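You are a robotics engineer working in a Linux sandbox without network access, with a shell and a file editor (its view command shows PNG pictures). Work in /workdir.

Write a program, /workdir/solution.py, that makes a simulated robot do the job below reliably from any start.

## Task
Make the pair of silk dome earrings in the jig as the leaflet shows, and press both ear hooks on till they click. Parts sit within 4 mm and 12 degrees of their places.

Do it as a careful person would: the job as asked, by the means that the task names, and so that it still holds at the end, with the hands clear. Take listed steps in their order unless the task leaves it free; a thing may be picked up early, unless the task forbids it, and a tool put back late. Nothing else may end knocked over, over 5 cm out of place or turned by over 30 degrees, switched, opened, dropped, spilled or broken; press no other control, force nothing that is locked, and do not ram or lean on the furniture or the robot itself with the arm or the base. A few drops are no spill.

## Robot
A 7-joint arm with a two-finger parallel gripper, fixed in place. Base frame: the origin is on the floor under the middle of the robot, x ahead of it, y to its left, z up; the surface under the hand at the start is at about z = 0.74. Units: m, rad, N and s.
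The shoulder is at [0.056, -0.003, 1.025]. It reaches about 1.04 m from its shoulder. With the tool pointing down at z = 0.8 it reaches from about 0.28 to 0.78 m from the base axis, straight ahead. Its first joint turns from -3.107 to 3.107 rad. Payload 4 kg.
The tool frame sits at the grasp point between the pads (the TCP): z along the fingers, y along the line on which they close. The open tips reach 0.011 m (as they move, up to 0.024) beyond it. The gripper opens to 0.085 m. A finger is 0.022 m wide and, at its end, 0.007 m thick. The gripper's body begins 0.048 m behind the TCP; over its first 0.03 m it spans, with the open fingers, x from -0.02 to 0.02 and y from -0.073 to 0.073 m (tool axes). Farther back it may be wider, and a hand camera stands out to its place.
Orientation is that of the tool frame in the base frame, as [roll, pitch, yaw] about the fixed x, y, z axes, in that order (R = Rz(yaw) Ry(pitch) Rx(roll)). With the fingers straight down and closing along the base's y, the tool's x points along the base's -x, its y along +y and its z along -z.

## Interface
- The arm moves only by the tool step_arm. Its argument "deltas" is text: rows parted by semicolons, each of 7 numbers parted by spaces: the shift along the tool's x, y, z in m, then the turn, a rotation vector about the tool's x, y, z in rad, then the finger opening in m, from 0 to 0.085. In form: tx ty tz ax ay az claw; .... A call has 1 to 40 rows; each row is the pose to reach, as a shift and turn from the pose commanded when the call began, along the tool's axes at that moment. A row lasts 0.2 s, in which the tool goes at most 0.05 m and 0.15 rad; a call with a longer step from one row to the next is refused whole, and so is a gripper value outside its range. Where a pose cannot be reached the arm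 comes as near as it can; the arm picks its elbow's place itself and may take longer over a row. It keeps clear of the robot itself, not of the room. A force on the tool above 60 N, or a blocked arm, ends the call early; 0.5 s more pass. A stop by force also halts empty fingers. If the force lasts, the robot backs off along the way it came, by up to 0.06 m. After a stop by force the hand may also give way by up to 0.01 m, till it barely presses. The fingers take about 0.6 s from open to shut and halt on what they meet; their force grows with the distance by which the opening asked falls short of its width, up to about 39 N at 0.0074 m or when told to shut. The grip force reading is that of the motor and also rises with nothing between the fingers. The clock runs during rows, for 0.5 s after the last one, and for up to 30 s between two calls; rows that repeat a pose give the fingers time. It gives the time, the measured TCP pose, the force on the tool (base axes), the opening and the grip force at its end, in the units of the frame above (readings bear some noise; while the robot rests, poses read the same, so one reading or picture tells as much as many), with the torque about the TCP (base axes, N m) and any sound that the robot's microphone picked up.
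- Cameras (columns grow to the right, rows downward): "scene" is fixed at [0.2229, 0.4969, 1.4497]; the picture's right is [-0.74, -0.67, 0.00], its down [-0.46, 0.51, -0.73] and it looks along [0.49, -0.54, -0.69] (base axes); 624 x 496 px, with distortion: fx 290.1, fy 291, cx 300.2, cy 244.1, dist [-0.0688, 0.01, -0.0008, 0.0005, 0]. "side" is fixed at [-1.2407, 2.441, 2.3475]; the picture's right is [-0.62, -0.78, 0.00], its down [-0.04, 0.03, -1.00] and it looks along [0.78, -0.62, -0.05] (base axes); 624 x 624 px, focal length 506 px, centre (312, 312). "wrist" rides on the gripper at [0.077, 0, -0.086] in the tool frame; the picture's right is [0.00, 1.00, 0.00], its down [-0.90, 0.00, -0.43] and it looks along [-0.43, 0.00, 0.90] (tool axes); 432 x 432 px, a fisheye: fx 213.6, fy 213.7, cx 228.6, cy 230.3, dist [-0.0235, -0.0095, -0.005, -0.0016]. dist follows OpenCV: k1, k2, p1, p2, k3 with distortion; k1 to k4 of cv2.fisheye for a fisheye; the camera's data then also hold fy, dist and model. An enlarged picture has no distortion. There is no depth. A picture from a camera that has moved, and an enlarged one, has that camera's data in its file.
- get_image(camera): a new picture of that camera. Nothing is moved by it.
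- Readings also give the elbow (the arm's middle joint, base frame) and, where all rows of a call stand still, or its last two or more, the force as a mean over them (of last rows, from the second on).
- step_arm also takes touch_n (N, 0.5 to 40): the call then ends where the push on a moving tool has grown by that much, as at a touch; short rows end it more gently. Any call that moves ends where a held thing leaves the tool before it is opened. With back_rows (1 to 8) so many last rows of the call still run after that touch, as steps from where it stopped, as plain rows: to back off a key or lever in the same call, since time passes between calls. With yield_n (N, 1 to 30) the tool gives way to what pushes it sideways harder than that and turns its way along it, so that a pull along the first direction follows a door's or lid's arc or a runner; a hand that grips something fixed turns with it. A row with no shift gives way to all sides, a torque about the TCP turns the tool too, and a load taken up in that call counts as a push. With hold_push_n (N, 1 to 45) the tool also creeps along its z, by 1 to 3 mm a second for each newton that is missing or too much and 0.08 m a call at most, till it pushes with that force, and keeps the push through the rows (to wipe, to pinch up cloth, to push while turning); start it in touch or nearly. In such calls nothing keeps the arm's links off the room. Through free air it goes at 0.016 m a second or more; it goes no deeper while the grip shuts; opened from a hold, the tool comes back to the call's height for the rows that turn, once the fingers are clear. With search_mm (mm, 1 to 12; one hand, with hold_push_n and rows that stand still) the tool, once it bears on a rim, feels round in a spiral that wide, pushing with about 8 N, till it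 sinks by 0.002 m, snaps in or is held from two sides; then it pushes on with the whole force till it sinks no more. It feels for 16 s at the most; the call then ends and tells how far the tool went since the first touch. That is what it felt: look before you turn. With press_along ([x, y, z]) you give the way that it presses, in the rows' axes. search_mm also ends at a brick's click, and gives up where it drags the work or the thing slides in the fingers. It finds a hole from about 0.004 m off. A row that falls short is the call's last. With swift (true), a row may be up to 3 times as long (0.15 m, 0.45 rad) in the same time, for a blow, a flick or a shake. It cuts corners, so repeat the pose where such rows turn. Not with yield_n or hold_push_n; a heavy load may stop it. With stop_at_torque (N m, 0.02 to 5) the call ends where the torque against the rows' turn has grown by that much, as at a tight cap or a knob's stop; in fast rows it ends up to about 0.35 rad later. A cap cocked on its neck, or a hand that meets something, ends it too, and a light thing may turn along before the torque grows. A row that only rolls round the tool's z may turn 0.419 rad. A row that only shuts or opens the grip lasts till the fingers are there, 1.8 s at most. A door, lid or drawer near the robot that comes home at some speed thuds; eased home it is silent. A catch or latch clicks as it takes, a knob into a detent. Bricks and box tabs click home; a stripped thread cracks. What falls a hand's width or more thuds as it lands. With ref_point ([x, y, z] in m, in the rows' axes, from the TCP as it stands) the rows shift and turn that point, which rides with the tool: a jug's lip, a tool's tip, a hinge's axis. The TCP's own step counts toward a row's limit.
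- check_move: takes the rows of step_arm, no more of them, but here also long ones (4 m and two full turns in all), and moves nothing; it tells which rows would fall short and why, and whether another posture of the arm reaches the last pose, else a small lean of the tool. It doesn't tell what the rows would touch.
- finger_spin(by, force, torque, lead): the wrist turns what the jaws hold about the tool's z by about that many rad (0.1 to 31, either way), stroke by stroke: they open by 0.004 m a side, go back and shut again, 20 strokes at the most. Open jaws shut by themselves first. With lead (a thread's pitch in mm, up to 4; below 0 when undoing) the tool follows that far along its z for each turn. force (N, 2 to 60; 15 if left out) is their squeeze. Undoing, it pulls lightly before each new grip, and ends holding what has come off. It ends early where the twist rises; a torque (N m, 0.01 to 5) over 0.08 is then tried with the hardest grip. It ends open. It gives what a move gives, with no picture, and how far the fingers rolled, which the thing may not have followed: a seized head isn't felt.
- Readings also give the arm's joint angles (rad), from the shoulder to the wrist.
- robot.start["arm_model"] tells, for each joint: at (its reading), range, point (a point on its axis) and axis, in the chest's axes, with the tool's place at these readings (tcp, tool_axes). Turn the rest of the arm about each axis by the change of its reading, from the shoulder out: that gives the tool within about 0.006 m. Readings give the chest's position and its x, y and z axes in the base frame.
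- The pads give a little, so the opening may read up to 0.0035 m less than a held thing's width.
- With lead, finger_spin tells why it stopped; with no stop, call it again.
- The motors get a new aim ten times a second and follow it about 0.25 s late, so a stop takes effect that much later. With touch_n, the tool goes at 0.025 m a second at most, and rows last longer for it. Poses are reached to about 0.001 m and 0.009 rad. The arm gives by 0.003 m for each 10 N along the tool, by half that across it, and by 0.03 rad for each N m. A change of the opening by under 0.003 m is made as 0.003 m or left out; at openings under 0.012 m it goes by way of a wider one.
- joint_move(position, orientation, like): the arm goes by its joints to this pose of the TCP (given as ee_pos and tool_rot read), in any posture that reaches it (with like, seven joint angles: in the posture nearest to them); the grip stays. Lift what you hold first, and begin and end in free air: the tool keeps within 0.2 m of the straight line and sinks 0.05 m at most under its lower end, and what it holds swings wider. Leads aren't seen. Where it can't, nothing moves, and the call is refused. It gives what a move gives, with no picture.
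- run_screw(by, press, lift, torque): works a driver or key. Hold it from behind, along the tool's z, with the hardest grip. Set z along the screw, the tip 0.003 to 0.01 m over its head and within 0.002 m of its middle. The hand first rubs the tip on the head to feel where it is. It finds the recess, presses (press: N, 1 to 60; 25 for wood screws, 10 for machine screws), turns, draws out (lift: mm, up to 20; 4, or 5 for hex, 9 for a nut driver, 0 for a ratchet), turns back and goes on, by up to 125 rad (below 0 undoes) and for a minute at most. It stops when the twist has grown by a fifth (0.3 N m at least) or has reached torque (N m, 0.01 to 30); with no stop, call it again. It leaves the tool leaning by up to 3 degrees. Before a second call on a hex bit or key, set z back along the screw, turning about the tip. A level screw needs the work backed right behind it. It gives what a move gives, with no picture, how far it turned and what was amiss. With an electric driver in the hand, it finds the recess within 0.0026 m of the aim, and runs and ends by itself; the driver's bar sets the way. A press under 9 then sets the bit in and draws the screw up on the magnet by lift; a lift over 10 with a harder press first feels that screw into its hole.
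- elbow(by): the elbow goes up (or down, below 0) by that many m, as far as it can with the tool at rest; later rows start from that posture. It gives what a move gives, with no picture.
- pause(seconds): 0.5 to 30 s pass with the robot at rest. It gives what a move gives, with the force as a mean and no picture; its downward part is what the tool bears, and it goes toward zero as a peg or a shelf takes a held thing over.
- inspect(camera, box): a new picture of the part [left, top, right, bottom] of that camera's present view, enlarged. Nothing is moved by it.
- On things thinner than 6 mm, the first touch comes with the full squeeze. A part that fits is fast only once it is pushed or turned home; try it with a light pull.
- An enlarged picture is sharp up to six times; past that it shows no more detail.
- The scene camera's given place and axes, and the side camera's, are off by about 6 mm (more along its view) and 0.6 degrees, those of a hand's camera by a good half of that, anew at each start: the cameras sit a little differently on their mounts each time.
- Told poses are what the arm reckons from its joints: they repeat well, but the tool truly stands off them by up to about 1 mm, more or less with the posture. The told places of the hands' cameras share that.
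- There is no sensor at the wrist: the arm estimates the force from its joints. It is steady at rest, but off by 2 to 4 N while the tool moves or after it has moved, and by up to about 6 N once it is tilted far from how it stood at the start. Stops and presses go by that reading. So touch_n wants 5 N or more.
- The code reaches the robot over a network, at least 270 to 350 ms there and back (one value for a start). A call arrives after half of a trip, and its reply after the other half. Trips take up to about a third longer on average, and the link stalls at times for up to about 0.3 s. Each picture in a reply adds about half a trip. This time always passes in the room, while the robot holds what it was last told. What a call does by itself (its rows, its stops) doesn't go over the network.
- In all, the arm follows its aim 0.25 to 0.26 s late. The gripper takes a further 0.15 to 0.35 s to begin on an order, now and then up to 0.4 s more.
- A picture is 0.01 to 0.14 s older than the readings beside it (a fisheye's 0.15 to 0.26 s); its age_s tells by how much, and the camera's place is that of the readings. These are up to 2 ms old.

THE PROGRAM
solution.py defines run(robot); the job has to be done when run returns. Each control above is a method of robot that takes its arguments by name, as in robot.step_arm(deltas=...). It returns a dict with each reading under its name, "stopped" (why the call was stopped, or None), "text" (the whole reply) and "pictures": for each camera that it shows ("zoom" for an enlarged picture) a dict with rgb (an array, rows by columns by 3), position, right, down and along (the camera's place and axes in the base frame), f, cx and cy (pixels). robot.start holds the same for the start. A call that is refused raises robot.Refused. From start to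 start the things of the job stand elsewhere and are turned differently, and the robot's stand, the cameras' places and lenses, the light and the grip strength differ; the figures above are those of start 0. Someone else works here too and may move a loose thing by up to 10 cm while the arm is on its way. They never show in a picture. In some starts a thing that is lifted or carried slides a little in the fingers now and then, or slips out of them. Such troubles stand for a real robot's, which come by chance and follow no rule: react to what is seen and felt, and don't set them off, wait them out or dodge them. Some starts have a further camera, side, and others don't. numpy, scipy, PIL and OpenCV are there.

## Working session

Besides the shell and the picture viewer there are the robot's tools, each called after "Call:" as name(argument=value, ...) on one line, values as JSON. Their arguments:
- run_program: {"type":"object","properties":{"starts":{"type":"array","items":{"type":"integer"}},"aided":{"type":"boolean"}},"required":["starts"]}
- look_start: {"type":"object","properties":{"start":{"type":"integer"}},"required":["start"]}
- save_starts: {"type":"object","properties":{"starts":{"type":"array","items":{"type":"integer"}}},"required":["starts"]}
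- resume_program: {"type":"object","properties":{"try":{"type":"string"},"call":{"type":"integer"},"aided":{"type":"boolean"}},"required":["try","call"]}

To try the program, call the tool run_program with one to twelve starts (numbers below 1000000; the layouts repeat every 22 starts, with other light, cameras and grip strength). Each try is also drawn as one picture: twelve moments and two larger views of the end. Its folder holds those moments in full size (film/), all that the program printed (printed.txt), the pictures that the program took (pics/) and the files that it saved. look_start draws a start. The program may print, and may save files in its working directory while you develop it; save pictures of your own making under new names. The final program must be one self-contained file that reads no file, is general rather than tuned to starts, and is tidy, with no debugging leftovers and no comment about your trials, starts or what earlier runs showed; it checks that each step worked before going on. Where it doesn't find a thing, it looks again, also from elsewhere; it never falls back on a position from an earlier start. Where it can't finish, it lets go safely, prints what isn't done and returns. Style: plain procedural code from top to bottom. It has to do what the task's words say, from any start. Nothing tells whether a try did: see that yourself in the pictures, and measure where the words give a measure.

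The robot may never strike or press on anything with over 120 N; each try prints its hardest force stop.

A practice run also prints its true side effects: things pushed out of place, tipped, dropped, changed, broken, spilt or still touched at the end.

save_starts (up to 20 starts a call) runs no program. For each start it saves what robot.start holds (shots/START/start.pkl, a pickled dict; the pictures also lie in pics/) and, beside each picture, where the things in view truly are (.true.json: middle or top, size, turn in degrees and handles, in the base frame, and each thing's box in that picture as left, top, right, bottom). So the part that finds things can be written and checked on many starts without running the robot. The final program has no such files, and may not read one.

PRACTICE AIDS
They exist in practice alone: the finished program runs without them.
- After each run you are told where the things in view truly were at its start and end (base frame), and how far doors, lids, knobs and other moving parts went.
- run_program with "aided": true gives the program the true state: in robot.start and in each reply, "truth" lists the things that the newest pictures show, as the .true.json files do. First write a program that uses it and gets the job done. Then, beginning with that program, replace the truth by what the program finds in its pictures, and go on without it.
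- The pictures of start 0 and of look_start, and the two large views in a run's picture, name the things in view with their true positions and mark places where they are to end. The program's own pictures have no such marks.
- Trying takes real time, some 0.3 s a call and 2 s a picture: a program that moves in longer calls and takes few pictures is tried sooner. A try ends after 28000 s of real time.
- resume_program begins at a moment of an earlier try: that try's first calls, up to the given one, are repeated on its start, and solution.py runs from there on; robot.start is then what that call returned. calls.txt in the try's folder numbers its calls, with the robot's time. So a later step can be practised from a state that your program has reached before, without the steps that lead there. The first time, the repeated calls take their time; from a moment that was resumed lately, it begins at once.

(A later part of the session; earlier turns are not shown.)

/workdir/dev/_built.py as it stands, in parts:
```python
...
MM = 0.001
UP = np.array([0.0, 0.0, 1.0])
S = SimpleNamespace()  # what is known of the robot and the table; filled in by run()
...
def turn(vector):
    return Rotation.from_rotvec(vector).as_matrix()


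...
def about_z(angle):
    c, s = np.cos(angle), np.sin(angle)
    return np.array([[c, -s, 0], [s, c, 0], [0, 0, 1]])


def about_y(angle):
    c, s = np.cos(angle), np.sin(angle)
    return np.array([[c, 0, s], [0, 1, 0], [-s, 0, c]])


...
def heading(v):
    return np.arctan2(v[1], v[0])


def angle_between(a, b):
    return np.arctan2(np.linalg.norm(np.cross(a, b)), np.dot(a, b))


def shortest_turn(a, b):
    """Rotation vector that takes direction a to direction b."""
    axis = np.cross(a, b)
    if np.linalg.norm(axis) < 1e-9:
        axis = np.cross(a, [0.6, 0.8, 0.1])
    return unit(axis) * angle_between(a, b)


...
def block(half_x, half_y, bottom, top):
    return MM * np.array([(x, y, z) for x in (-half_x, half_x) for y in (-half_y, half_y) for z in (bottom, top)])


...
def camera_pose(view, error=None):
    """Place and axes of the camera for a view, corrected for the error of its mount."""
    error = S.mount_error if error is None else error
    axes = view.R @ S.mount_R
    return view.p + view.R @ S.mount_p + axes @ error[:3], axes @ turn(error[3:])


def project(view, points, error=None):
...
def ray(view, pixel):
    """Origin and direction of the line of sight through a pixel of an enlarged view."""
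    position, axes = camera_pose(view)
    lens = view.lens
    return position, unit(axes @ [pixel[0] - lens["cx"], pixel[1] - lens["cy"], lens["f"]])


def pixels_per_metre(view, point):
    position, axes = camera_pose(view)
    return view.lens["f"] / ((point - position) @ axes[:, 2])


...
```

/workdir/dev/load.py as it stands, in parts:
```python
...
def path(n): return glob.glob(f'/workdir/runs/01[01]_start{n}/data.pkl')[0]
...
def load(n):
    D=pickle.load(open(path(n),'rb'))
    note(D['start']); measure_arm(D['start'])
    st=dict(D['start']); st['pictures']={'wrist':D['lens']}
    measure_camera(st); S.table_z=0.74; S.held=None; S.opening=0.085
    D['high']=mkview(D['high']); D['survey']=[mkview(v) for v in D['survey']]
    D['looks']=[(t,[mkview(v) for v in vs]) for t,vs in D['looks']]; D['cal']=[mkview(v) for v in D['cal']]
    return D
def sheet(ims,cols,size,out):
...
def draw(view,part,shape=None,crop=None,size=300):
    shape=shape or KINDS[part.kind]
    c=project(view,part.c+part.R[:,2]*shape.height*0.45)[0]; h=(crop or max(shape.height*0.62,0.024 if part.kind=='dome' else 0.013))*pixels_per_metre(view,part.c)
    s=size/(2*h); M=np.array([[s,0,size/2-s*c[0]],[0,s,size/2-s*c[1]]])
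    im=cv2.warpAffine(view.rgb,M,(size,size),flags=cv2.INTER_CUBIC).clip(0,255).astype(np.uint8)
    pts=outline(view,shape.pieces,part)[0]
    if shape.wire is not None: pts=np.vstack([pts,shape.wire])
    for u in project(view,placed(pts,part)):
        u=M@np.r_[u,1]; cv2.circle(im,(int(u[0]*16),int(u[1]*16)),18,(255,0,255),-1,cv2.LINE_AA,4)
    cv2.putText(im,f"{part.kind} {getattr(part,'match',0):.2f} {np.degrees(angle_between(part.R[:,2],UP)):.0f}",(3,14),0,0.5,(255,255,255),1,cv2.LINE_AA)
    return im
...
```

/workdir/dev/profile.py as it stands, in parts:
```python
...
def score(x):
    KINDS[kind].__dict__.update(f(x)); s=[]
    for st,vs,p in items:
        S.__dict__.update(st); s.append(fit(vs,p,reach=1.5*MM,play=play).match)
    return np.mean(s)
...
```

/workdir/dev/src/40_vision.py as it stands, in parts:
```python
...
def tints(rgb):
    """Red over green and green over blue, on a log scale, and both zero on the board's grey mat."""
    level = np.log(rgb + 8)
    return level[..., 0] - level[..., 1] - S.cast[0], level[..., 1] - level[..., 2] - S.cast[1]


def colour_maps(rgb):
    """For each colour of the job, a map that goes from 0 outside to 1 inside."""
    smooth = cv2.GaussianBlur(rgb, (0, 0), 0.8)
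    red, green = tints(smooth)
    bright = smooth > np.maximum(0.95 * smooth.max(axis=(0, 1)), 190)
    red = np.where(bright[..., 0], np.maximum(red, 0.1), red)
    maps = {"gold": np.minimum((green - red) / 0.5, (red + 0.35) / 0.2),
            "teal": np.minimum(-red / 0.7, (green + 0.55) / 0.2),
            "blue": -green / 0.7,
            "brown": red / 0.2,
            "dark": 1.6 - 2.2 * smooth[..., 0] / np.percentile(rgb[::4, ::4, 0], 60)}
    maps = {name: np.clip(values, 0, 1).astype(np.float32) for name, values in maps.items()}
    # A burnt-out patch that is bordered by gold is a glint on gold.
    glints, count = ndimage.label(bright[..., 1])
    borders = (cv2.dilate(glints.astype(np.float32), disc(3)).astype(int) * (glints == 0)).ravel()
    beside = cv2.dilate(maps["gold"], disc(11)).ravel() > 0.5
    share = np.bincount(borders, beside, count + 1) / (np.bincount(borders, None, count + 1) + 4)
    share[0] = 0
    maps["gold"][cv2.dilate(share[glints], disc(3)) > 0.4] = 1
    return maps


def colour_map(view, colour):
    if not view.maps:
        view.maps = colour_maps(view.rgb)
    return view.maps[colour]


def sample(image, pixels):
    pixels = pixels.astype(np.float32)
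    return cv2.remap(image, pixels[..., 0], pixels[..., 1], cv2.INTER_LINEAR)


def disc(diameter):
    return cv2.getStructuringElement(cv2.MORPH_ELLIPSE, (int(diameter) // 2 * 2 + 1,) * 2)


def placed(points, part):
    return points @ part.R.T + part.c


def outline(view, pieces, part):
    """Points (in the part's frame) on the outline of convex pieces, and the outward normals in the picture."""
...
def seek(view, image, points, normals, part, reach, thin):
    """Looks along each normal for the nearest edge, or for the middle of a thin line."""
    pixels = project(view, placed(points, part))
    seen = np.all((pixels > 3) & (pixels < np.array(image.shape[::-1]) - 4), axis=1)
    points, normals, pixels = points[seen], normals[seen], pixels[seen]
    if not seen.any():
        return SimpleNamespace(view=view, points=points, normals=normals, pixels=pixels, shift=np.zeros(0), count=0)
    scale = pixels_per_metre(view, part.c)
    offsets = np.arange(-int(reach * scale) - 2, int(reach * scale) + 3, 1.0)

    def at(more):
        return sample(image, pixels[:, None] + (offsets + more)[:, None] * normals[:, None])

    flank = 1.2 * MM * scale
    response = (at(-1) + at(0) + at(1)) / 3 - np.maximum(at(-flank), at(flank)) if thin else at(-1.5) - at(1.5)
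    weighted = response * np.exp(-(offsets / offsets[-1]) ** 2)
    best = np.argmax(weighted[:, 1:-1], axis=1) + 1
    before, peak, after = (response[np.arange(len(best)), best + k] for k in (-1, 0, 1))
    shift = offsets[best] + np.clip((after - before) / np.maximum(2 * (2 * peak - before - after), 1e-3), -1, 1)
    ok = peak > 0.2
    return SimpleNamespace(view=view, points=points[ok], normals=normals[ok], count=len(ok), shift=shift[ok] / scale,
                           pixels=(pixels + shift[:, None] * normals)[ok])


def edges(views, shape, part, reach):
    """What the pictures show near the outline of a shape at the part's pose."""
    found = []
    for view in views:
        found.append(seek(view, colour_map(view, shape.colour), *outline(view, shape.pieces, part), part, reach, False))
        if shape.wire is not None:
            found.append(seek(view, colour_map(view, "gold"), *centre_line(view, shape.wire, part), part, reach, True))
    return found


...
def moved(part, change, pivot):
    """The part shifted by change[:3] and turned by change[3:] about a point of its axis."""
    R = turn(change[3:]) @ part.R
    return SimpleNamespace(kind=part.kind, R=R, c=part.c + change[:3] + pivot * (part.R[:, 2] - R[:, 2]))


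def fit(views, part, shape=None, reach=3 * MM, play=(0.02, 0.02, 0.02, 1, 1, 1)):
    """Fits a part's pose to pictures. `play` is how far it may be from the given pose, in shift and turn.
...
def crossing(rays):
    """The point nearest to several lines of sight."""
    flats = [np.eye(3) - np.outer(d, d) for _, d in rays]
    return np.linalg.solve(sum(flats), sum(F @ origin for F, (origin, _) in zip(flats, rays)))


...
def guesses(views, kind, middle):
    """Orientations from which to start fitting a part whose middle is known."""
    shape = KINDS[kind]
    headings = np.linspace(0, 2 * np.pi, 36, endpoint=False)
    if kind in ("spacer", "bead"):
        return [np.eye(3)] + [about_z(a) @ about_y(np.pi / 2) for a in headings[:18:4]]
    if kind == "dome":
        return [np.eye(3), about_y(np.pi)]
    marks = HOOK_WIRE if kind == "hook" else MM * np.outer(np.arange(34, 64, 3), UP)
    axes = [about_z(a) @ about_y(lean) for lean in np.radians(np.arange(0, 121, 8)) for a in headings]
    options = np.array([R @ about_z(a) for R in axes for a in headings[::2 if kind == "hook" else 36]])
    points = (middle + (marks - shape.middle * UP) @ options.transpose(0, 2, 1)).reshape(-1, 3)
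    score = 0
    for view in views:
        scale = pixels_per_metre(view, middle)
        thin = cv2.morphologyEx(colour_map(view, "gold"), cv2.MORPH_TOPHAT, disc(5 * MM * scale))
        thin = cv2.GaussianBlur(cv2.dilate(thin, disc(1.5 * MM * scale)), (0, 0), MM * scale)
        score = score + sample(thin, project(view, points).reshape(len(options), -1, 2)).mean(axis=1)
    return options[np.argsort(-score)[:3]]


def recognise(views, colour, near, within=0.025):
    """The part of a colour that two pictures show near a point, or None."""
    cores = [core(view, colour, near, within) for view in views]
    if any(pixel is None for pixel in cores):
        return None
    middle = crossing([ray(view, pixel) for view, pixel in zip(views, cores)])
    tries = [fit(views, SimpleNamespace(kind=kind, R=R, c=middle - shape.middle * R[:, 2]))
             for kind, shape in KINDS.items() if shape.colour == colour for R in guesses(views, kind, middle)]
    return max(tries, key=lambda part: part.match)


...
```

View /workdir/pics/a.png

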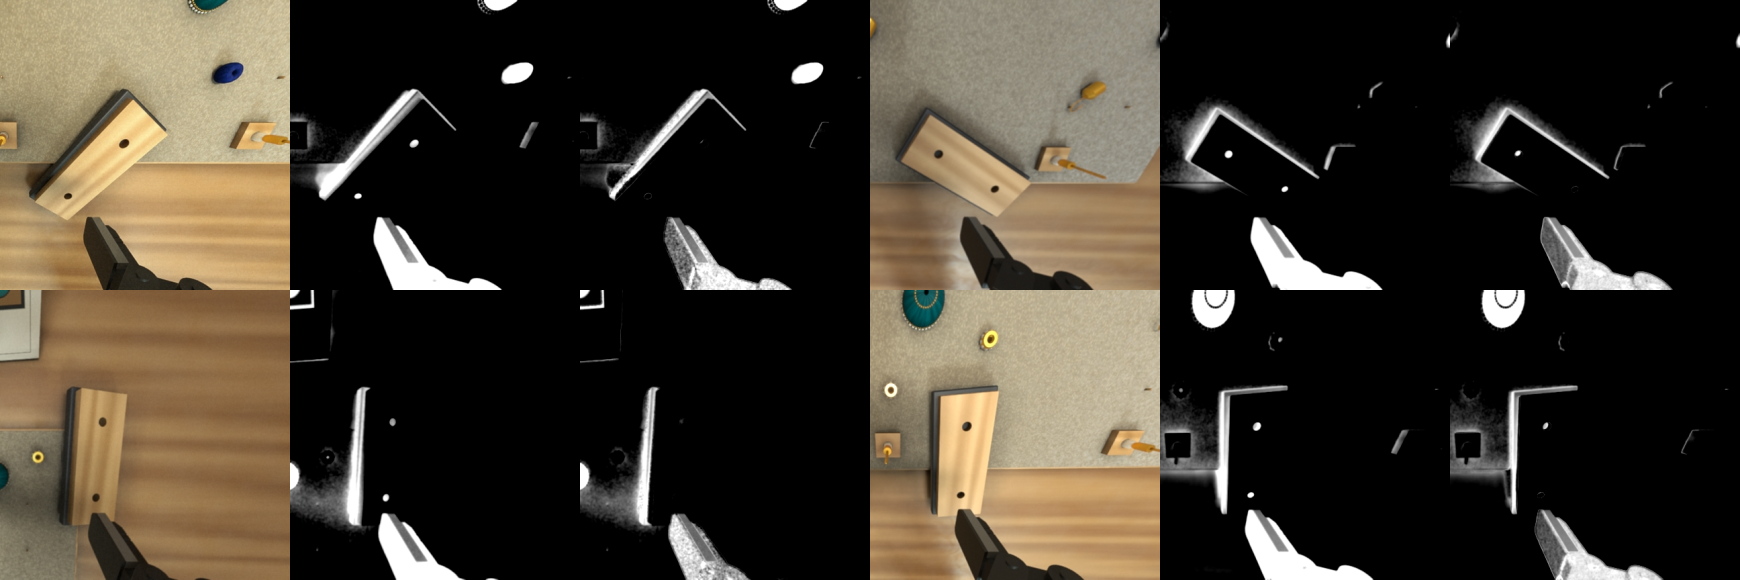

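```bash
cd /workdir && cat > dev/src/15_parts.py <<'EOF'

# ---------------------------------------------------------------- the things
# A part's frame has its origin in the middle of the foot and z along the pin. Profiles are in mm.

def rings(*profile):
    """Points on a body of revolution, from (height, radius) pairs."""
    angles = np.linspace(0, 2 * np.pi, 32, endpoint=False)
    return MM * np.array([(r * np.cos(a), r * np.sin(a), h) for h, r in profile for a in angles])


def balls(points, radius):
    """Spheres (x, y, z, radius) round the points."""
    return np.c_[points, np.full(len(points), radius * MM)]


def on_axis(*heights):
    return MM * np.outer(heights, UP)


def shaft(bottom):
    return rings((bottom, 1.15), (61.5, 1.15), (64, 0.1))


BOARD_HALF = np.array([0.12, 0.26])
BOARD_THICKNESS = 11 * MM
LEAFLET_LEAN = np.radians(27)
JIG_HALF = MM * np.array([75, 32, 11.5])
HOLES = MM * np.array([(-40, 0, 23), (40, 0, 23)])
HOLE_DEPTH = 11 * MM
HOOK_WIRE = MM * np.array([(0, 0, h) for h in (16, 17.5, 19, 20.5, 22)]
                          + [(4.6 - 4.6 * np.cos(a), 0, 23.6 + 4.6 * np.sin(a)) for a in np.linspace(0, np.pi, 7)]
                          + [(9.2, 0, h) for h in (22, 20.5, 19, 17.5)])
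DOME_ARC = np.linspace(0.08, 1.5, 9)

# For each kind: its outlines by colour, a gold wire if it has one, spheres that fill it, its height,
# the height of its thickest piece, and the height above the pin's foot at which it ends up.
KINDS = {
    "jig": SimpleNamespace(
        colour="light", height=23 * MM, middle=11.5 * MM, seat=None, wire=None,
        outlines={"light": [MM * np.array([(x, y, 23) for x in (-71, 71) for y in (-28, 28)])],
                  "dark": [rings((0, 4.7)) + hole for hole in HOLES]},
        spheres=balls(MM * np.array([(x, y, z) for x in range(-69, 70, 23) for y in (-26, 0, 26) for z in (6, 17)]), 6)),
    "pin": SimpleNamespace(
        colour="gold", height=64 * MM, middle=24 * MM, seat=0.0, wire=None,
        outlines={"gold": [rings((16.5, 3), (29.7, 4)), shaft(29.7)]},
        spheres=np.vstack([balls(on_axis(4.5, 11, 19, 26), 4.4), balls(on_axis(34, 41, 48, 55, 62), 1.5)])),
    "dome": SimpleNamespace(
        colour="teal", height=20.3 * MM, middle=9 * MM, seat=13 * MM, wire=rings((18.1, 8.6)),
        outlines={"teal": [rings(*zip(3 + 17.3 * np.sin(DOME_ARC), 17.75 * np.cos(DOME_ARC)))]},
        spheres=np.vstack([balls(on_axis(10.2), 10.2), balls(rings((6, 12))[::4], 6)])),
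    "spacer": SimpleNamespace(
        colour="gold", height=8 * MM, middle=4 * MM, seat=33 * MM, wire=None,
        outlines={"gold": [rings((0, 5), (3, 6.6), (5, 6.6), (8, 5))]},
        spheres=balls(rings((4, 3.3))[::4], 4)),
    "bead": SimpleNamespace(
        colour="blue", height=14 * MM, middle=7 * MM, seat=41 * MM, wire=None,
        outlines={"blue": [rings((0, 5), (1.2, 7), (3.5, 8), (7, 8.4), (10.5, 8), (12.8, 7), (14, 5))]},
        spheres=balls(rings((7, 1.4))[::4], 7)),
    "hook": SimpleNamespace(
        colour="gold", height=29 * MM, middle=6.5 * MM, seat=55 * MM, wire=HOOK_WIRE,
        outlines={"gold": [rings((0, 4.9), (1.5, 6.25), (10.6, 6.25), (13.5, 3))]},
        spheres=np.vstack([balls(on_axis(6.3), 6.3), balls(HOOK_WIRE[1::2], 0.6)])),
}
ORDER = ("pin", "dome", "spacer", "bead", "hook")
EOF
python - <<'EOF'
s=open('/workdir/dev/src/40_vision.py').read()
s=s.replace("""            "brown": red / 0.2,
            "dark": 1.6 - 2.2 * smooth[..., 0] / np.percentile(rgb[::4, ::4, 0], 60)}
    maps = {name: np.clip(values, 0, 1).astype(np.float32) for name, values in maps.items()}
""","""            "brown": red / 0.2}
    maps = {name: np.clip(values, 0, 1).astype(np.float32) for name, values in maps.items()}
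    maps["light"] = np.log(smooth[..., 0] + 8) / 0.5
    maps["dark"] = -maps["light"]
""")
s=s.replace("""        found.append(seek(view, colour_map(view, shape.colour), *outline(view, shape.pieces, part), part, reach, False))
""","""        for colour, pieces in shape.outlines.items():
            found.append(seek(view, colour_map(view, colour), *outline(view, pieces, part), part, reach, False))
""")
s=s.replace("weighted = response * np.exp","weighted = np.tanh(response) * np.exp")
s=s.replace("MM * np.outer(np.arange(34, 64, 3), UP)","on_axis(*range(34, 64, 3))")
s=s.replace("for kind, shape in KINDS.items() if shape.colour == colour for R in","for kind, shape in KINDS.items() if shape.colour == colour for R in")
open('/workdir/dev/src/40_vision.py','w').write(s)
s=open('/workdir/dev/load.py').read()
s=s.replace("pts=outline(view,shape.pieces,part)[0]","pts=np.vstack([outline(view,pc,part)[0] for pc in shape.outlines.values()])").replace("crop or max(","crop or (0.1 if part.kind=='jig' else 0) or max(")
open('/workdir/dev/load.py','w').write(s)
EOF
cat > dev/src/50_table.py <<'EOF'

# ---------------------------------------------------------------- what is on the table

def plan_view(view, z, cell):
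    """A wide view redrawn as seen from straight above: the points of a level, their pixels, and which are seen."""
    xs, ys = np.arange(0.28, 1.0, cell), np.arange(-0.6, 0.6, cell)
    points = np.stack(np.meshgrid(xs, ys, [z], indexing="ij"), axis=-1)[:, :, 0]
    position, axes = camera_pose(view)
    sight = points - position
    in_tool = sight @ view.R
    seen = ((sight @ axes[:, 2] > 0.52 * np.linalg.norm(sight, axis=2)) & (in_tool[..., 0] > -0.63 * in_tool[..., 2]))
    pixels = np.full(points.shape[:2] + (2,), -9.0)
    pixels[seen] = project(view, points[seen])
    return points, pixels, seen & np.all((pixels > 1) & (pixels < np.array(view.rgb.shape[1::-1]) - 2), axis=2)


def grey_patches(view, z, cell):
    """The points of each large patch that is not wood: the mat, the leaflet, the floor."""
    points, pixels, seen = plan_view(view, z, cell)
    rgb = sample(view.rgb, pixels)
    red = tints(cv2.GaussianBlur(rgb, (0, 0), 1))[0]
    levels = np.clip(128 + 600 * red[seen], 0, 255).astype(np.uint8)
    limit = (cv2.threshold(levels, 0, 255, cv2.THRESH_OTSU)[0] - 128) / 600
    grey = seen & (red < limit) & (rgb[..., 0] > 0.45 * np.median(rgb[seen, 0]))
    labels, count = ndimage.label(ndimage.binary_opening(grey, disc(0.01 / cell)))
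    return [points[labels == k] for k in range(1, count + 1) if np.sum(labels == k) * cell ** 2 > 0.002]


def find_board(view):
    """Looks for the board in a wide view, and takes its mat as the measure of grey."""
    for patch in grey_patches(view, S.table_z + BOARD_THICKNESS, 2 * MM):
        corners = cv2.boxPoints(cv2.minAreaRect(patch[:, :2].astype(np.float32))).astype(float)
        short, long = sorted(np.diff(corners[:3], axis=0), key=np.linalg.norm)
        if np.allclose([np.linalg.norm(short), np.linalg.norm(long)], 2 * BOARD_HALF, atol=0.035):
            S.board = SimpleNamespace(c=np.r_[corners.mean(axis=0), S.table_z], R=about_z(heading(short * short[0])))
            S.cast = S.cast + np.median(tints(sample(view.rgb, project(view, patch[::20])[None])), axis=(1, 2))
            return True
    return False


def find_leaflet(views):
    """Fits a line to the foot of the leaflet, which stands behind the board."""
    feet = []
    for view in views:
        for patch in grey_patches(view, S.table_z, 2 * MM):
            behind = patch[((patch - S.board.c) @ S.board.R)[:, 0] > BOARD_HALF[0] + 0.012]
            if len(behind) > 0.8 * len(patch):
                feet += [behind[behind[:, 1] == y][0] for y in np.unique(behind[:, 1])]
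    S.leaflet = None
    if len(feet) > 40:
        feet = np.array(feet)
        options = [(angle, level) for angle in np.radians(np.arange(-20, 20, 0.5))
                   for level in np.percentile(feet @ about_z(angle)[:, 0], np.arange(2, 50, 3))]
        near = [np.abs(feet @ about_z(angle)[:, 0] - level) < 0.004 for angle, level in options]
        best = np.argmax(np.sum(near, axis=1))
        R = about_z(options[best][0])
        foot = feet[near[best]] @ R
        ends = np.percentile(foot[:, 1], [0.5, 99.5])
        S.leaflet = SimpleNamespace(c=R @ [np.median(foot[:, 0]), ends.mean(), S.table_z], R=R, half=np.ptp(ends) / 2)


def hidden_by_leaflet(view, points):
    """Which points of the table a camera cannot see because the leaflet is in the way."""
    if S.leaflet is None:
        return np.zeros(points.shape[:-1], bool)
    face = S.leaflet.R @ about_y(LEAFLET_LEAN)
    eye, ends = (camera_pose(view)[0] - S.leaflet.c) @ face, (points - S.leaflet.c) @ face + [0.006, 0, 0]
    share = eye[0] / (eye[0] - np.maximum(ends[..., 0], 0))
    return (ends[..., 0] > 0) & (np.abs(eye[1] + share * (ends[..., 1] - eye[1])) < S.leaflet.half + 0.04)


def spot_jig(view):
    """Where a wide view shows two dark holes in a dark frame, and how clearly."""
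    cell = 2 * MM
    points, pixels, seen = plan_view(view, S.table_z + 0.028, cell)
    marks = cv2.morphologyEx(sample(colour_map(view, "light"), pixels), cv2.MORPH_BLACKHAT, disc(0.022 / cell))
    silk = sample(cv2.dilate(colour_map(view, "teal") + colour_map(view, "blue"), disc(5)), pixels) > 0.4
    marks = np.minimum(marks, 1.2) * (seen & ~silk & ~hidden_by_leaflet(view, points))
    marks = cv2.dilate(marks, disc(3))
    offsets = np.stack(np.meshgrid(*[np.arange(-44, 45) * cell] * 2, [0], indexing="ij"), axis=-1)[:, :, 0]
    best = None
    for angle in np.radians(np.arange(0, 180, 4)):
        local = np.abs(offsets @ about_z(angle))
        edge = np.max(local[..., :2] - JIG_HALF[:2], axis=2)
        from_hole = np.hypot(local[..., 0] - HOLES[1, 0], local[..., 1])
        frame, holes, plate = np.abs(edge) < 3 * MM, from_hole < 4 * MM, (edge < -0.01) & (from_hole > 0.011)
        score = cv2.filter2D(marks, -1, frame / frame.sum() + 0.5 * holes / holes.sum() - 2 * plate / plate.sum())
        if best is None or score.max() > best.match:
            middle = points.reshape(-1, 3)[score.argmax()]
            best = SimpleNamespace(kind="jig", c=middle - KINDS["jig"].height * UP, R=about_z(angle), match=score.max())
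    return best


def fit_jig(views, rough):
    """The jig's pose from two enlarged pictures; it may lean on the edge of the board."""
    leans = [(0, 0), (0.22, 0), (-0.22, 0), (0, 0.15), (0, -0.15)]
    starts = [moved(rough, np.r_[0, 0, 0, rough.R @ [roll, pitch, 0]], KINDS["jig"].height) for roll, pitch in leans]
    return max((fit(views, fit(views, start, reach=0.012)) for start in starts), key=lambda jig: jig.match)


def spot_parts(view):
    """Gold, teal and blue patches in a wide view, as (colour, point) pairs."""
    cell = 1.5 * MM
    points, pixels, seen = plan_view(view, S.table_z + 0.019, cell)
    seen &= ~hidden_by_leaflet(view, points) & (np.linalg.norm(points - camera_pose(view)[0], axis=2) < 0.36)
    seen &= sample(view.rgb[..., 1] + view.rgb[..., 2], pixels) > 20
    spots = []
    for colour, size, least in (("gold", 3 * MM, 0.5), ("teal", 8 * MM, 0.5), ("blue", 4 * MM, 0.5)):
        strength = cv2.GaussianBlur(sample(colour_map(view, colour), pixels) * seen, (0, 0), size / cell)
        peaks = (strength == cv2.dilate(strength, disc(6 * size / cell))) & (strength > least)
        spots += [(colour, point, value) for point, value in zip(points[peaks], strength[peaks])]
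    return spots
EOF
cat > /tmp/a.py <<'EOF'
import sys,time; sys.path.insert(0,'/workdir/dev')
from load import *
mount=pickle.load(open('/workdir/dev/mount.pkl','rb'))
ims=[]
for n in range(12):
    D=load(n); S.cast=np.zeros(2); t0=time.time()
    T={t['name']:t for t in D['truth']}
    ok=find_board(D['high']); print(n,ok,(S.board.c-T['earring board']['centre'])[:2]*1000,round(np.degrees(heading(S.board.R[:,0])),1),end=' | ')
    S.mount_error=mount[n]; find_board(D['high']); print((S.board.c-T['earring board']['centre'])[:2]*1000,end=' | ')
    for vs in ([D['high']],D['survey'][6:]):
        find_leaflet(vs); L=T['earring leaflet']; print(((S.leaflet.c+0.0965*S.leaflet.R[:,0]-L['centre'])[:2]*1000).round(),round(np.degrees(heading(S.leaflet.R[:,0]))-90-L['yaw'],1),round(S.leaflet.half,3),end=' ')
    t1=time.time(); j=spot_jig(D['high']); t2=time.time()
    t,vs=[x for x in D['looks'] if 'jig' in x[0]['name']][0]
    f=fit_jig(vs,j); print('\n    jig',round(j.match,2),((j.c-t['centre'])[:2]*1000).round(),round(f.match,2),(f.c+0.0115*f.R[:,2]-t['centre'])*1000,round((np.degrees(heading(f.R[:,0]))-t['yaw']+90)%180-90,1),round(np.degrees(angle_between(f.R[:,2],UP)),1),t['tilt'],np.diff([t0,t1,t2,time.time()]).round(1))
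    ims.append(draw(vs[0],f))
sheet(ims,6,290,'/workdir/pics/a.png')
EOF
python /tmp/a.py | sed 's/array//g'
```

```text
Traceback (most recent call last):
  File "/tmp/a.py", line 8, in <module>
    ok=find_board(D['high']); print(n,ok,(S.board.c-T['earring board']['centre'])[:2]*1000,round(np.degrees(heading(S.board.R[:,0])),1),end=' | ')
                                          ^^^^^^^
AttributeError: 'types.SimpleNamespace' object has no attribute 'board'
```

View /workdir/pics/a.png

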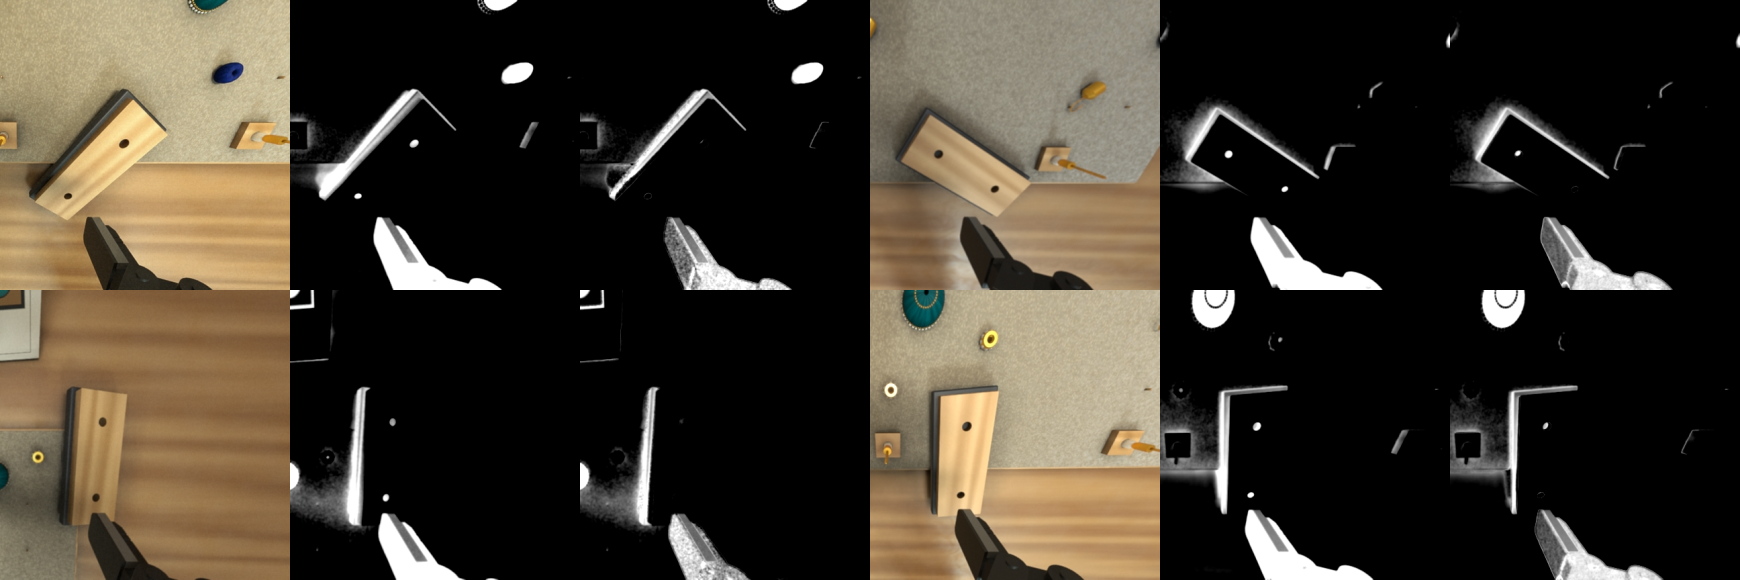

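```bash
cd /workdir && cat > /tmp/b.py <<'EOF'
import sys,time; sys.path.insert(0,'/workdir/dev')
from load import *
D=load(0); S.cast=np.zeros(2); v=D['high']
points, pixels, seen = plan_view(v, 0.751, 0.002)
rgb=sample(v.rgb,pixels); red=tints(cv2.GaussianBlur(rgb,(0,0),1))[0]
for p in grey_patches(v,0.751,0.002): print(len(p),cv2.minAreaRect(p[:,:2].astype(np.float32)))
sheet([rgb,128+600*red],2,600,'/workdir/pics/a.png')
EOF
python /tmp/b.py
```

```text
28814 ((0.6620000004768372, -0.02799999713897705), (0.5160000324249268, 0.29200005531311035), 90.0)
8409 ((0.8870221376419067, -0.07399950921535492), (0.10255245119333267, 0.44269073009490967), 1.2730135917663574)
```

```bash
cd /workdir && python - <<'EOF'
s=open('/workdir/dev/src/50_table.py').read()
old=s[s.index('def find_board'):s.index('def find_leaflet')]
new='''def fullest_stretch(values, half):
    """The middle of the stretch of a given half length that holds most values, and how many it holds."""
    values = np.sort(values)
    middles = np.arange(values[0], values[-1], 0.5 * MM)
    counts = np.searchsorted(values, middles + half) - np.searchsorted(values, middles - half)
    counts = ndimage.gaussian_filter1d(counts.astype(float), 6)
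    return middles[counts.argmax()], counts.max()


def find_board(view):
    """Looks for the board in a wide view, and takes its mat as the measure of grey."""
    cell = 2 * MM
    for patch in grey_patches(view, S.table_z + BOARD_THICKNESS, cell):
        options = [about_z(angle) for angle in np.radians(np.arange(-30, 30, 0.25))]
        fits = np.array([[fullest_stretch(patch @ R[:, k], BOARD_HALF[k] - 3 * MM) for k in (0, 1)] for R in options])
        best = fits[:, :, 1].sum(axis=1).argmax()
        inside = fits[best, :, 1].min()
        if inside * cell ** 2 > 0.75 * 4 * np.prod(BOARD_HALF) and inside > 0.85 * len(patch):
            S.board = SimpleNamespace(c=options[best] @ np.r_[fits[best, :, 0], S.table_z], R=options[best])
            S.cast = S.cast + np.median(tints(sample(view.rgb, project(view, patch[::20])[None])), axis=(1, 2))
            return True
    return False


'''
open('/workdir/dev/src/50_table.py','w').write(s.replace(old,new))
EOF
python /tmp/a.py | sed 's/array//g'
```

```text
0 True [ 5.63 -2.73] -0.5 | [-1.01  0.51] | [2. 1.] 0.0 0.21 [ 1. -1.] 0.0 0.213 
    jig 1.13 [1. 1.] 0.55 [-1.1   0.7  -1.93] -0.5 8.0 7 [0.5 0.4 0.5]
1 True [ 1.97 -0.71] 0.2 | [-1.48  2.02] | [1. 1.] -0.5 0.208 [1. 1.] -0.5 0.212 
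    jig 0.95 [1. 1.] 0.5 [-1.45  0.58 -1.71] -0.3 1.6 0 [0.5 0.4 0.5]
2 True [-1.77  5.53] -0.2 | [-2.24  1.8 ] | [2. 5.] 0.5 0.21 [2. 3.] 0.5 0.213 
    jig 1.14 [-1.  3.] 0.58 [-0.31  1.63 -1.63] 0.0 9.5 8 [0.4 0.4 0.5]
3 True [-7.21 -3.11] 0.2 | [-1.2   0.01] | [3. 2.] -1.0 0.209 [ 2. -2.] -0.5 0.209 
    jig 1.05 [0. 1.] 0.6 [-0.4  -0.42 -1.46] 0.2 10.0 8 [0.4 0.4 0.4]
4 True [-0.57 -4.21] 0.2 | [0.99 2.53] | [2. 1.] 0.0 0.21 [ 2. -1.] 0.5 0.21 
    jig 0.96 [2. 3.] 0.58 [ 0.62 -0.02 -1.98] 0.3 2.1 0 [0.4 0.4 0.4]
5 True [0.73 5.84] 0.2 | [-0.28  1.32] | [4. 5.] 0.0 0.204 [2. 2.] 0.0 0.209 
    jig 1.17 [ 1. -1.] 0.6 [ 0.07  0.57 -1.43] -0.0 2.8 0 [0.5 0.4 0.4]
6 True [9.5  1.42] 0.5 | [-1.   -0.19] | [2. 0.] 0.5 0.209 [2. 1.] 0.0 0.211 
    jig 1.07 [2. 0.] 0.55 [-0.07  0.55 -2.57] -0.3 2.2 0 [0.4 0.4 0.5]
7 True [-5.46  2.34] 0.2 | [-1.86  3.53] | [-0.  2.] 0.0 0.208 [0. 2.] 0.0 0.211 
    jig 1.08 [1. 1.] 0.63 [-0.2   1.26 -2.23] -0.0 2.8 0 [0.4 0.4 0.5]
8 True [8.73 3.01] -0.2 | [3.29 2.53] | [6. 6.] -0.5 0.209 [5. 1.] 0.0 0.213 
    jig 0.97 [-1.  2.] 0.62 [ 3.47  0.38 -0.29] 0.6 9.5 15 [0.5 0.4 0.5]
9 True [ 0.2  -0.31] 0.5 | [-0.65  2.03] | [0. 1.] -0.5 0.206 [1. 3.] -0.5 0.212 
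    jig 1.06 [ 1. -1.] 0.52 [-0.57  1.05 -1.95] 0.2 1.3 0 [0.5 0.4 0.5]
10 True [-0.11  4.45] 0.2 | [-0.35  2.46] | [1. 2.] 0.0 0.209 [1. 3.] -0.5 0.211 
    jig 0.65 [-1.  1.] 0.43 [-0.38  1.54 -4.35] 0.3 8.0 15 [0.5 0.4 0.5]
11 True [-3.38  4.88] 0.5 | [0.67 0.02] | [4. 2.] -1.0 0.209 [ 2. -2.] -0.5 0.208 
    jig 0.94 [3. 1.] 0.55 [ 0.18 -0.48 -2.3 ] 0.2 1.8 0 [0.5 0.4 0.5]
```

View /workdir/pics/a.png

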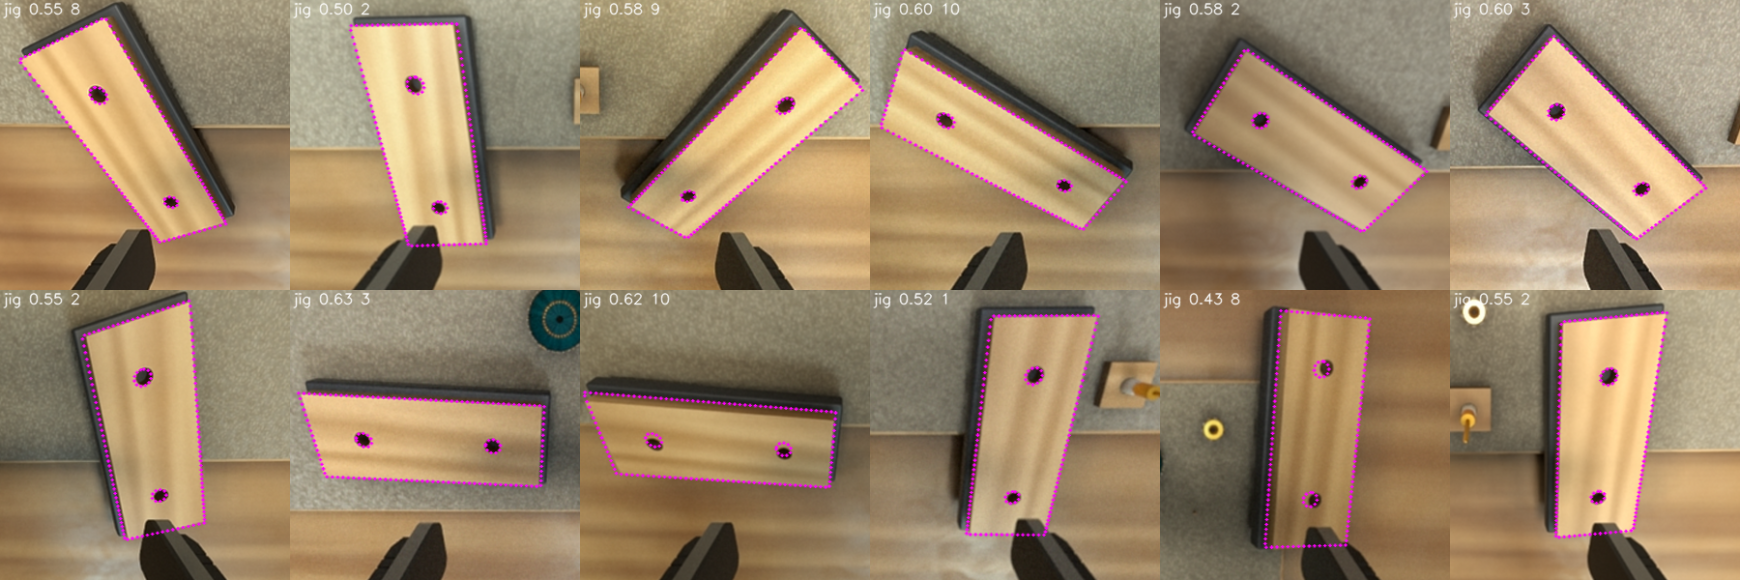

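```bash
cd /workdir && cat > /tmp/b.py <<'EOF'
import sys,time; sys.path.insert(0,'/workdir/dev')
from load import *
mount=pickle.load(open('/workdir/dev/mount.pkl','rb'))
items=[]
def setx(x):
    KINDS['jig'].outlines={"light":[MM*np.array([(a,b,z) for a in (-x[0],x[0]) for b in (-x[1],x[1]) for z in (x[2],23)])],"dark":[rings((0,x[3]))+h for h in HOLES]}
x=np.array([70,27,13,4.5]); setx(x)
for n in range(12):
    D=load(n); S.cast=np.zeros(2); S.mount_error=mount[n]; find_board(D['high']); find_leaflet([D['high']])
    t,vs=[x for x in D['looks'] if 'jig' in x[0]['name']][0]
    j=spot_jig(D['high']); f=fit_jig(vs,j); items.append((dict(S.__dict__),vs,f,t,j))
def score(x):
    setx(x); s=[]
    for st,vs,p,t,j in items:
        S.__dict__.update(st); s.append(fit(vs,p,reach=3*MM).match)
    return np.mean(s)
best=score(x); print(best)
for step in (1,0.5,0.25,0.25):
    for i in range(len(x)):
        for sg in (1,-1):
            ok=False
            while True:
                y=x.copy(); y[i]+=sg*step; s=score(y)
                if s>best+0.001: best,x,ok=s,y,True
                else: break
            if ok: break
print(x,best); setx(x); ims=[]
for st,vs,p,t,j in items:
    S.__dict__.update(st); f=fit_jig(vs,j)
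    print(round(f.match,2),(f.c+0.0115*f.R[:,2]-t['centre'])*1000,round((np.degrees(heading(f.R[:,0]))-t['yaw']+90)%180-90,1),round(np.degrees(angle_between(f.R[:,2],UP)),1),t['tilt'])
    ims.append(draw(vs[1],f))
sheet(ims,6,290,'/workdir/pics/a.png')
EOF
python /tmp/b.py
```

```text
0.6222440908281156
[70. 27. 13.  4.] 0.6490516615243981
0.48 [-0.9   0.96  1.71] -0.6 14.2 7
0.59 [-0.59  0.71  0.01] -0.3 0.7 0
0.76 [ 0.23  1.47 -0.13] -0.2 9.0 8
0.84 [-0.15 -0.01 -0.5 ] 0.3 8.2 8
0.57 [ 0.84 -0.19 -0.3 ] 0.3 0.9 0
0.58 [0.21 0.44 0.08] -0.0 1.2 0
0.56 [ 0.53  0.45 -0.95] -0.1 1.1 0
0.73 [-1.39  1.23 -2.  ] -0.0 6.2 0
0.87 [ 1.87  0.18 -0.06] 0.5 14.7 15
0.57 [ 0.3   1.07 -0.14] 0.1 0.8 0
0.7 [-0.28  1.1  -1.23] 0.3 14.2 15
0.54 [ 0.97 -0.34 -0.43] 0.1 0.2 0
```

```bash
cd /workdir && python - <<'EOF'
s=open('/workdir/dev/src/15_parts.py').read()
s=s.replace('''def shaft(bottom):''','''def block(half_x, half_y, *heights):
    return MM * np.array([(x, y, z) for x in (-half_x, half_x) for y in (-half_y, half_y) for z in heights])


def shaft(bottom):''')
s=s.replace('''        outlines={"light": [MM * np.array([(x, y, 23) for x in (-71, 71) for y in (-28, 28)])],
                  "dark": [rings((0, 4.7)) + hole for hole in HOLES]},''','''        outlines=[("light", [block(70, 27, 23)]), ("light", [block(70, 27, 13, 23)]), ("dark", [block(75, 32, 0, 12)]),
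                  ("dark", [rings((0, 4.3)) + hole for hole in HOLES])],''')
import re
s=re.sub(r'outlines=\{("\w+"): (.*)\},',r'outlines=[(\1, \2)],',s)
open('/workdir/dev/src/15_parts.py','w').write(s)
s=open('/workdir/dev/src/40_vision.py').read()
s=s.replace("shape.outlines.items()","shape.outlines")
open('/workdir/dev/src/40_vision.py','w').write(s)
s=open('/workdir/dev/load.py').read()
s=s.replace("for pc in shape.outlines.values()","for _,pc in shape.outlines")
open('/workdir/dev/load.py','w').write(s)
s=open('/workdir/dev/src/50_table.py').read()
old=s[s.index('def fit_jig'):s.index('def spot_parts')]
new='''def find_hole(views, near):
    """The middle of the mouth of an empty hole of the jig near a point, or None."""
    rays = []
    for view in views:
        scale = pixels_per_metre(view, near)
        light = colour_map(view, "light")
        dark = cv2.GaussianBlur(cv2.morphologyEx(light, cv2.MORPH_BLACKHAT, np.ones((int(0.014 * scale),) * 2)),
                                (0, 0), 1.5 * MM * scale)
        pixels = np.stack(np.meshgrid(*map(np.arange, dark.shape[::-1])), axis=-1)
        dark[np.linalg.norm(pixels - project(view, near), axis=2) > 0.013 * scale] = 0
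        if dark.max() < 0.6:
            return None
        patches = ndimage.label(dark > 0.4 * dark.max())[0]
        rays.append(ray(view, pixels[patches == patches.flat[dark.argmax()]].mean(axis=0)))
    return crossing(rays)


def fit_jig(views, rough):
    """The jig's pose from two enlarged pictures, or None; it may lean on the edge of the board."""
    holes = [find_hole(views, point) for point in placed(HOLES, rough)]
    if any(hole is None for hole in holes) or abs(np.linalg.norm(holes[1] - holes[0]) - 0.08) > 0.003:
        return None
    level = turn(shortest_turn(rough.R[:, 0], holes[1] - holes[0])) @ rough.R
    rolled = [level @ turn([roll, 0, 0]) for roll in np.radians(np.arange(-21, 22, 7))]
    tries = [fit(views, SimpleNamespace(kind="jig", R=R, c=np.mean(holes, axis=0) - R @ HOLES.mean(axis=0)),
                 reach=1.5 * MM) for R in rolled]
    return max(tries, key=lambda jig: jig.match)


'''
open('/workdir/dev/src/50_table.py','w').write(s.replace(old,new))
s=open('/tmp/b.py').read()
s=s.replace(s[s.index("    KINDS['jig'].outlines"):s.index("x=np.array([70")],"""    KINDS['jig'].outlines=[("light",[block(x[0],x[1],23)]),("light",[block(x[0],x[1],x[2],23)]),("dark",[block(x[4],x[5],x[6],x[2])]),("dark",[rings((0,x[3]))+h for h in HOLES])]\n""").replace("[70,27,13,4.5]","[70,27,13,4.3,75,32,0]").replace("reach=3*MM","reach=1.5*MM")
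open('/tmp/b.py','w').write(s)
EOF
python /tmp/b.py
```

```text
0.5491469470597343
[70.   27.25 13.5   4.3  74.75 31.5   1.  ] 0.6047210433721081
0.55 [-0.46  0.72 -0.83] -0.4 6.7 7
0.58 [-0.61  0.66 -0.52] -0.3 0.3 0
0.66 [ 0.12  1.45 -0.81] -0.2 8.0 8
0.64 [ 0.    0.02 -0.64] 0.3 8.2 8
0.63 [ 0.9   0.08 -0.71] 0.4 0.3 0
0.68 [ 0.39  0.77 -0.39] 0.0 0.5 0
0.59 [ 0.58  0.54 -1.44] -0.2 0.3 0
0.55 [-0.3   1.27 -1.25] 0.0 0.3 0
0.68 [ 2.01  0.11 -0.03] 0.5 15.3 15
0.55 [ 0.27  1.03 -0.72] 0.2 0.1 0
0.62 [-0.24  1.19 -1.38] 0.3 15.0 15
0.54 [ 1.   -0.28 -0.94] 0.1 0.0 0
```

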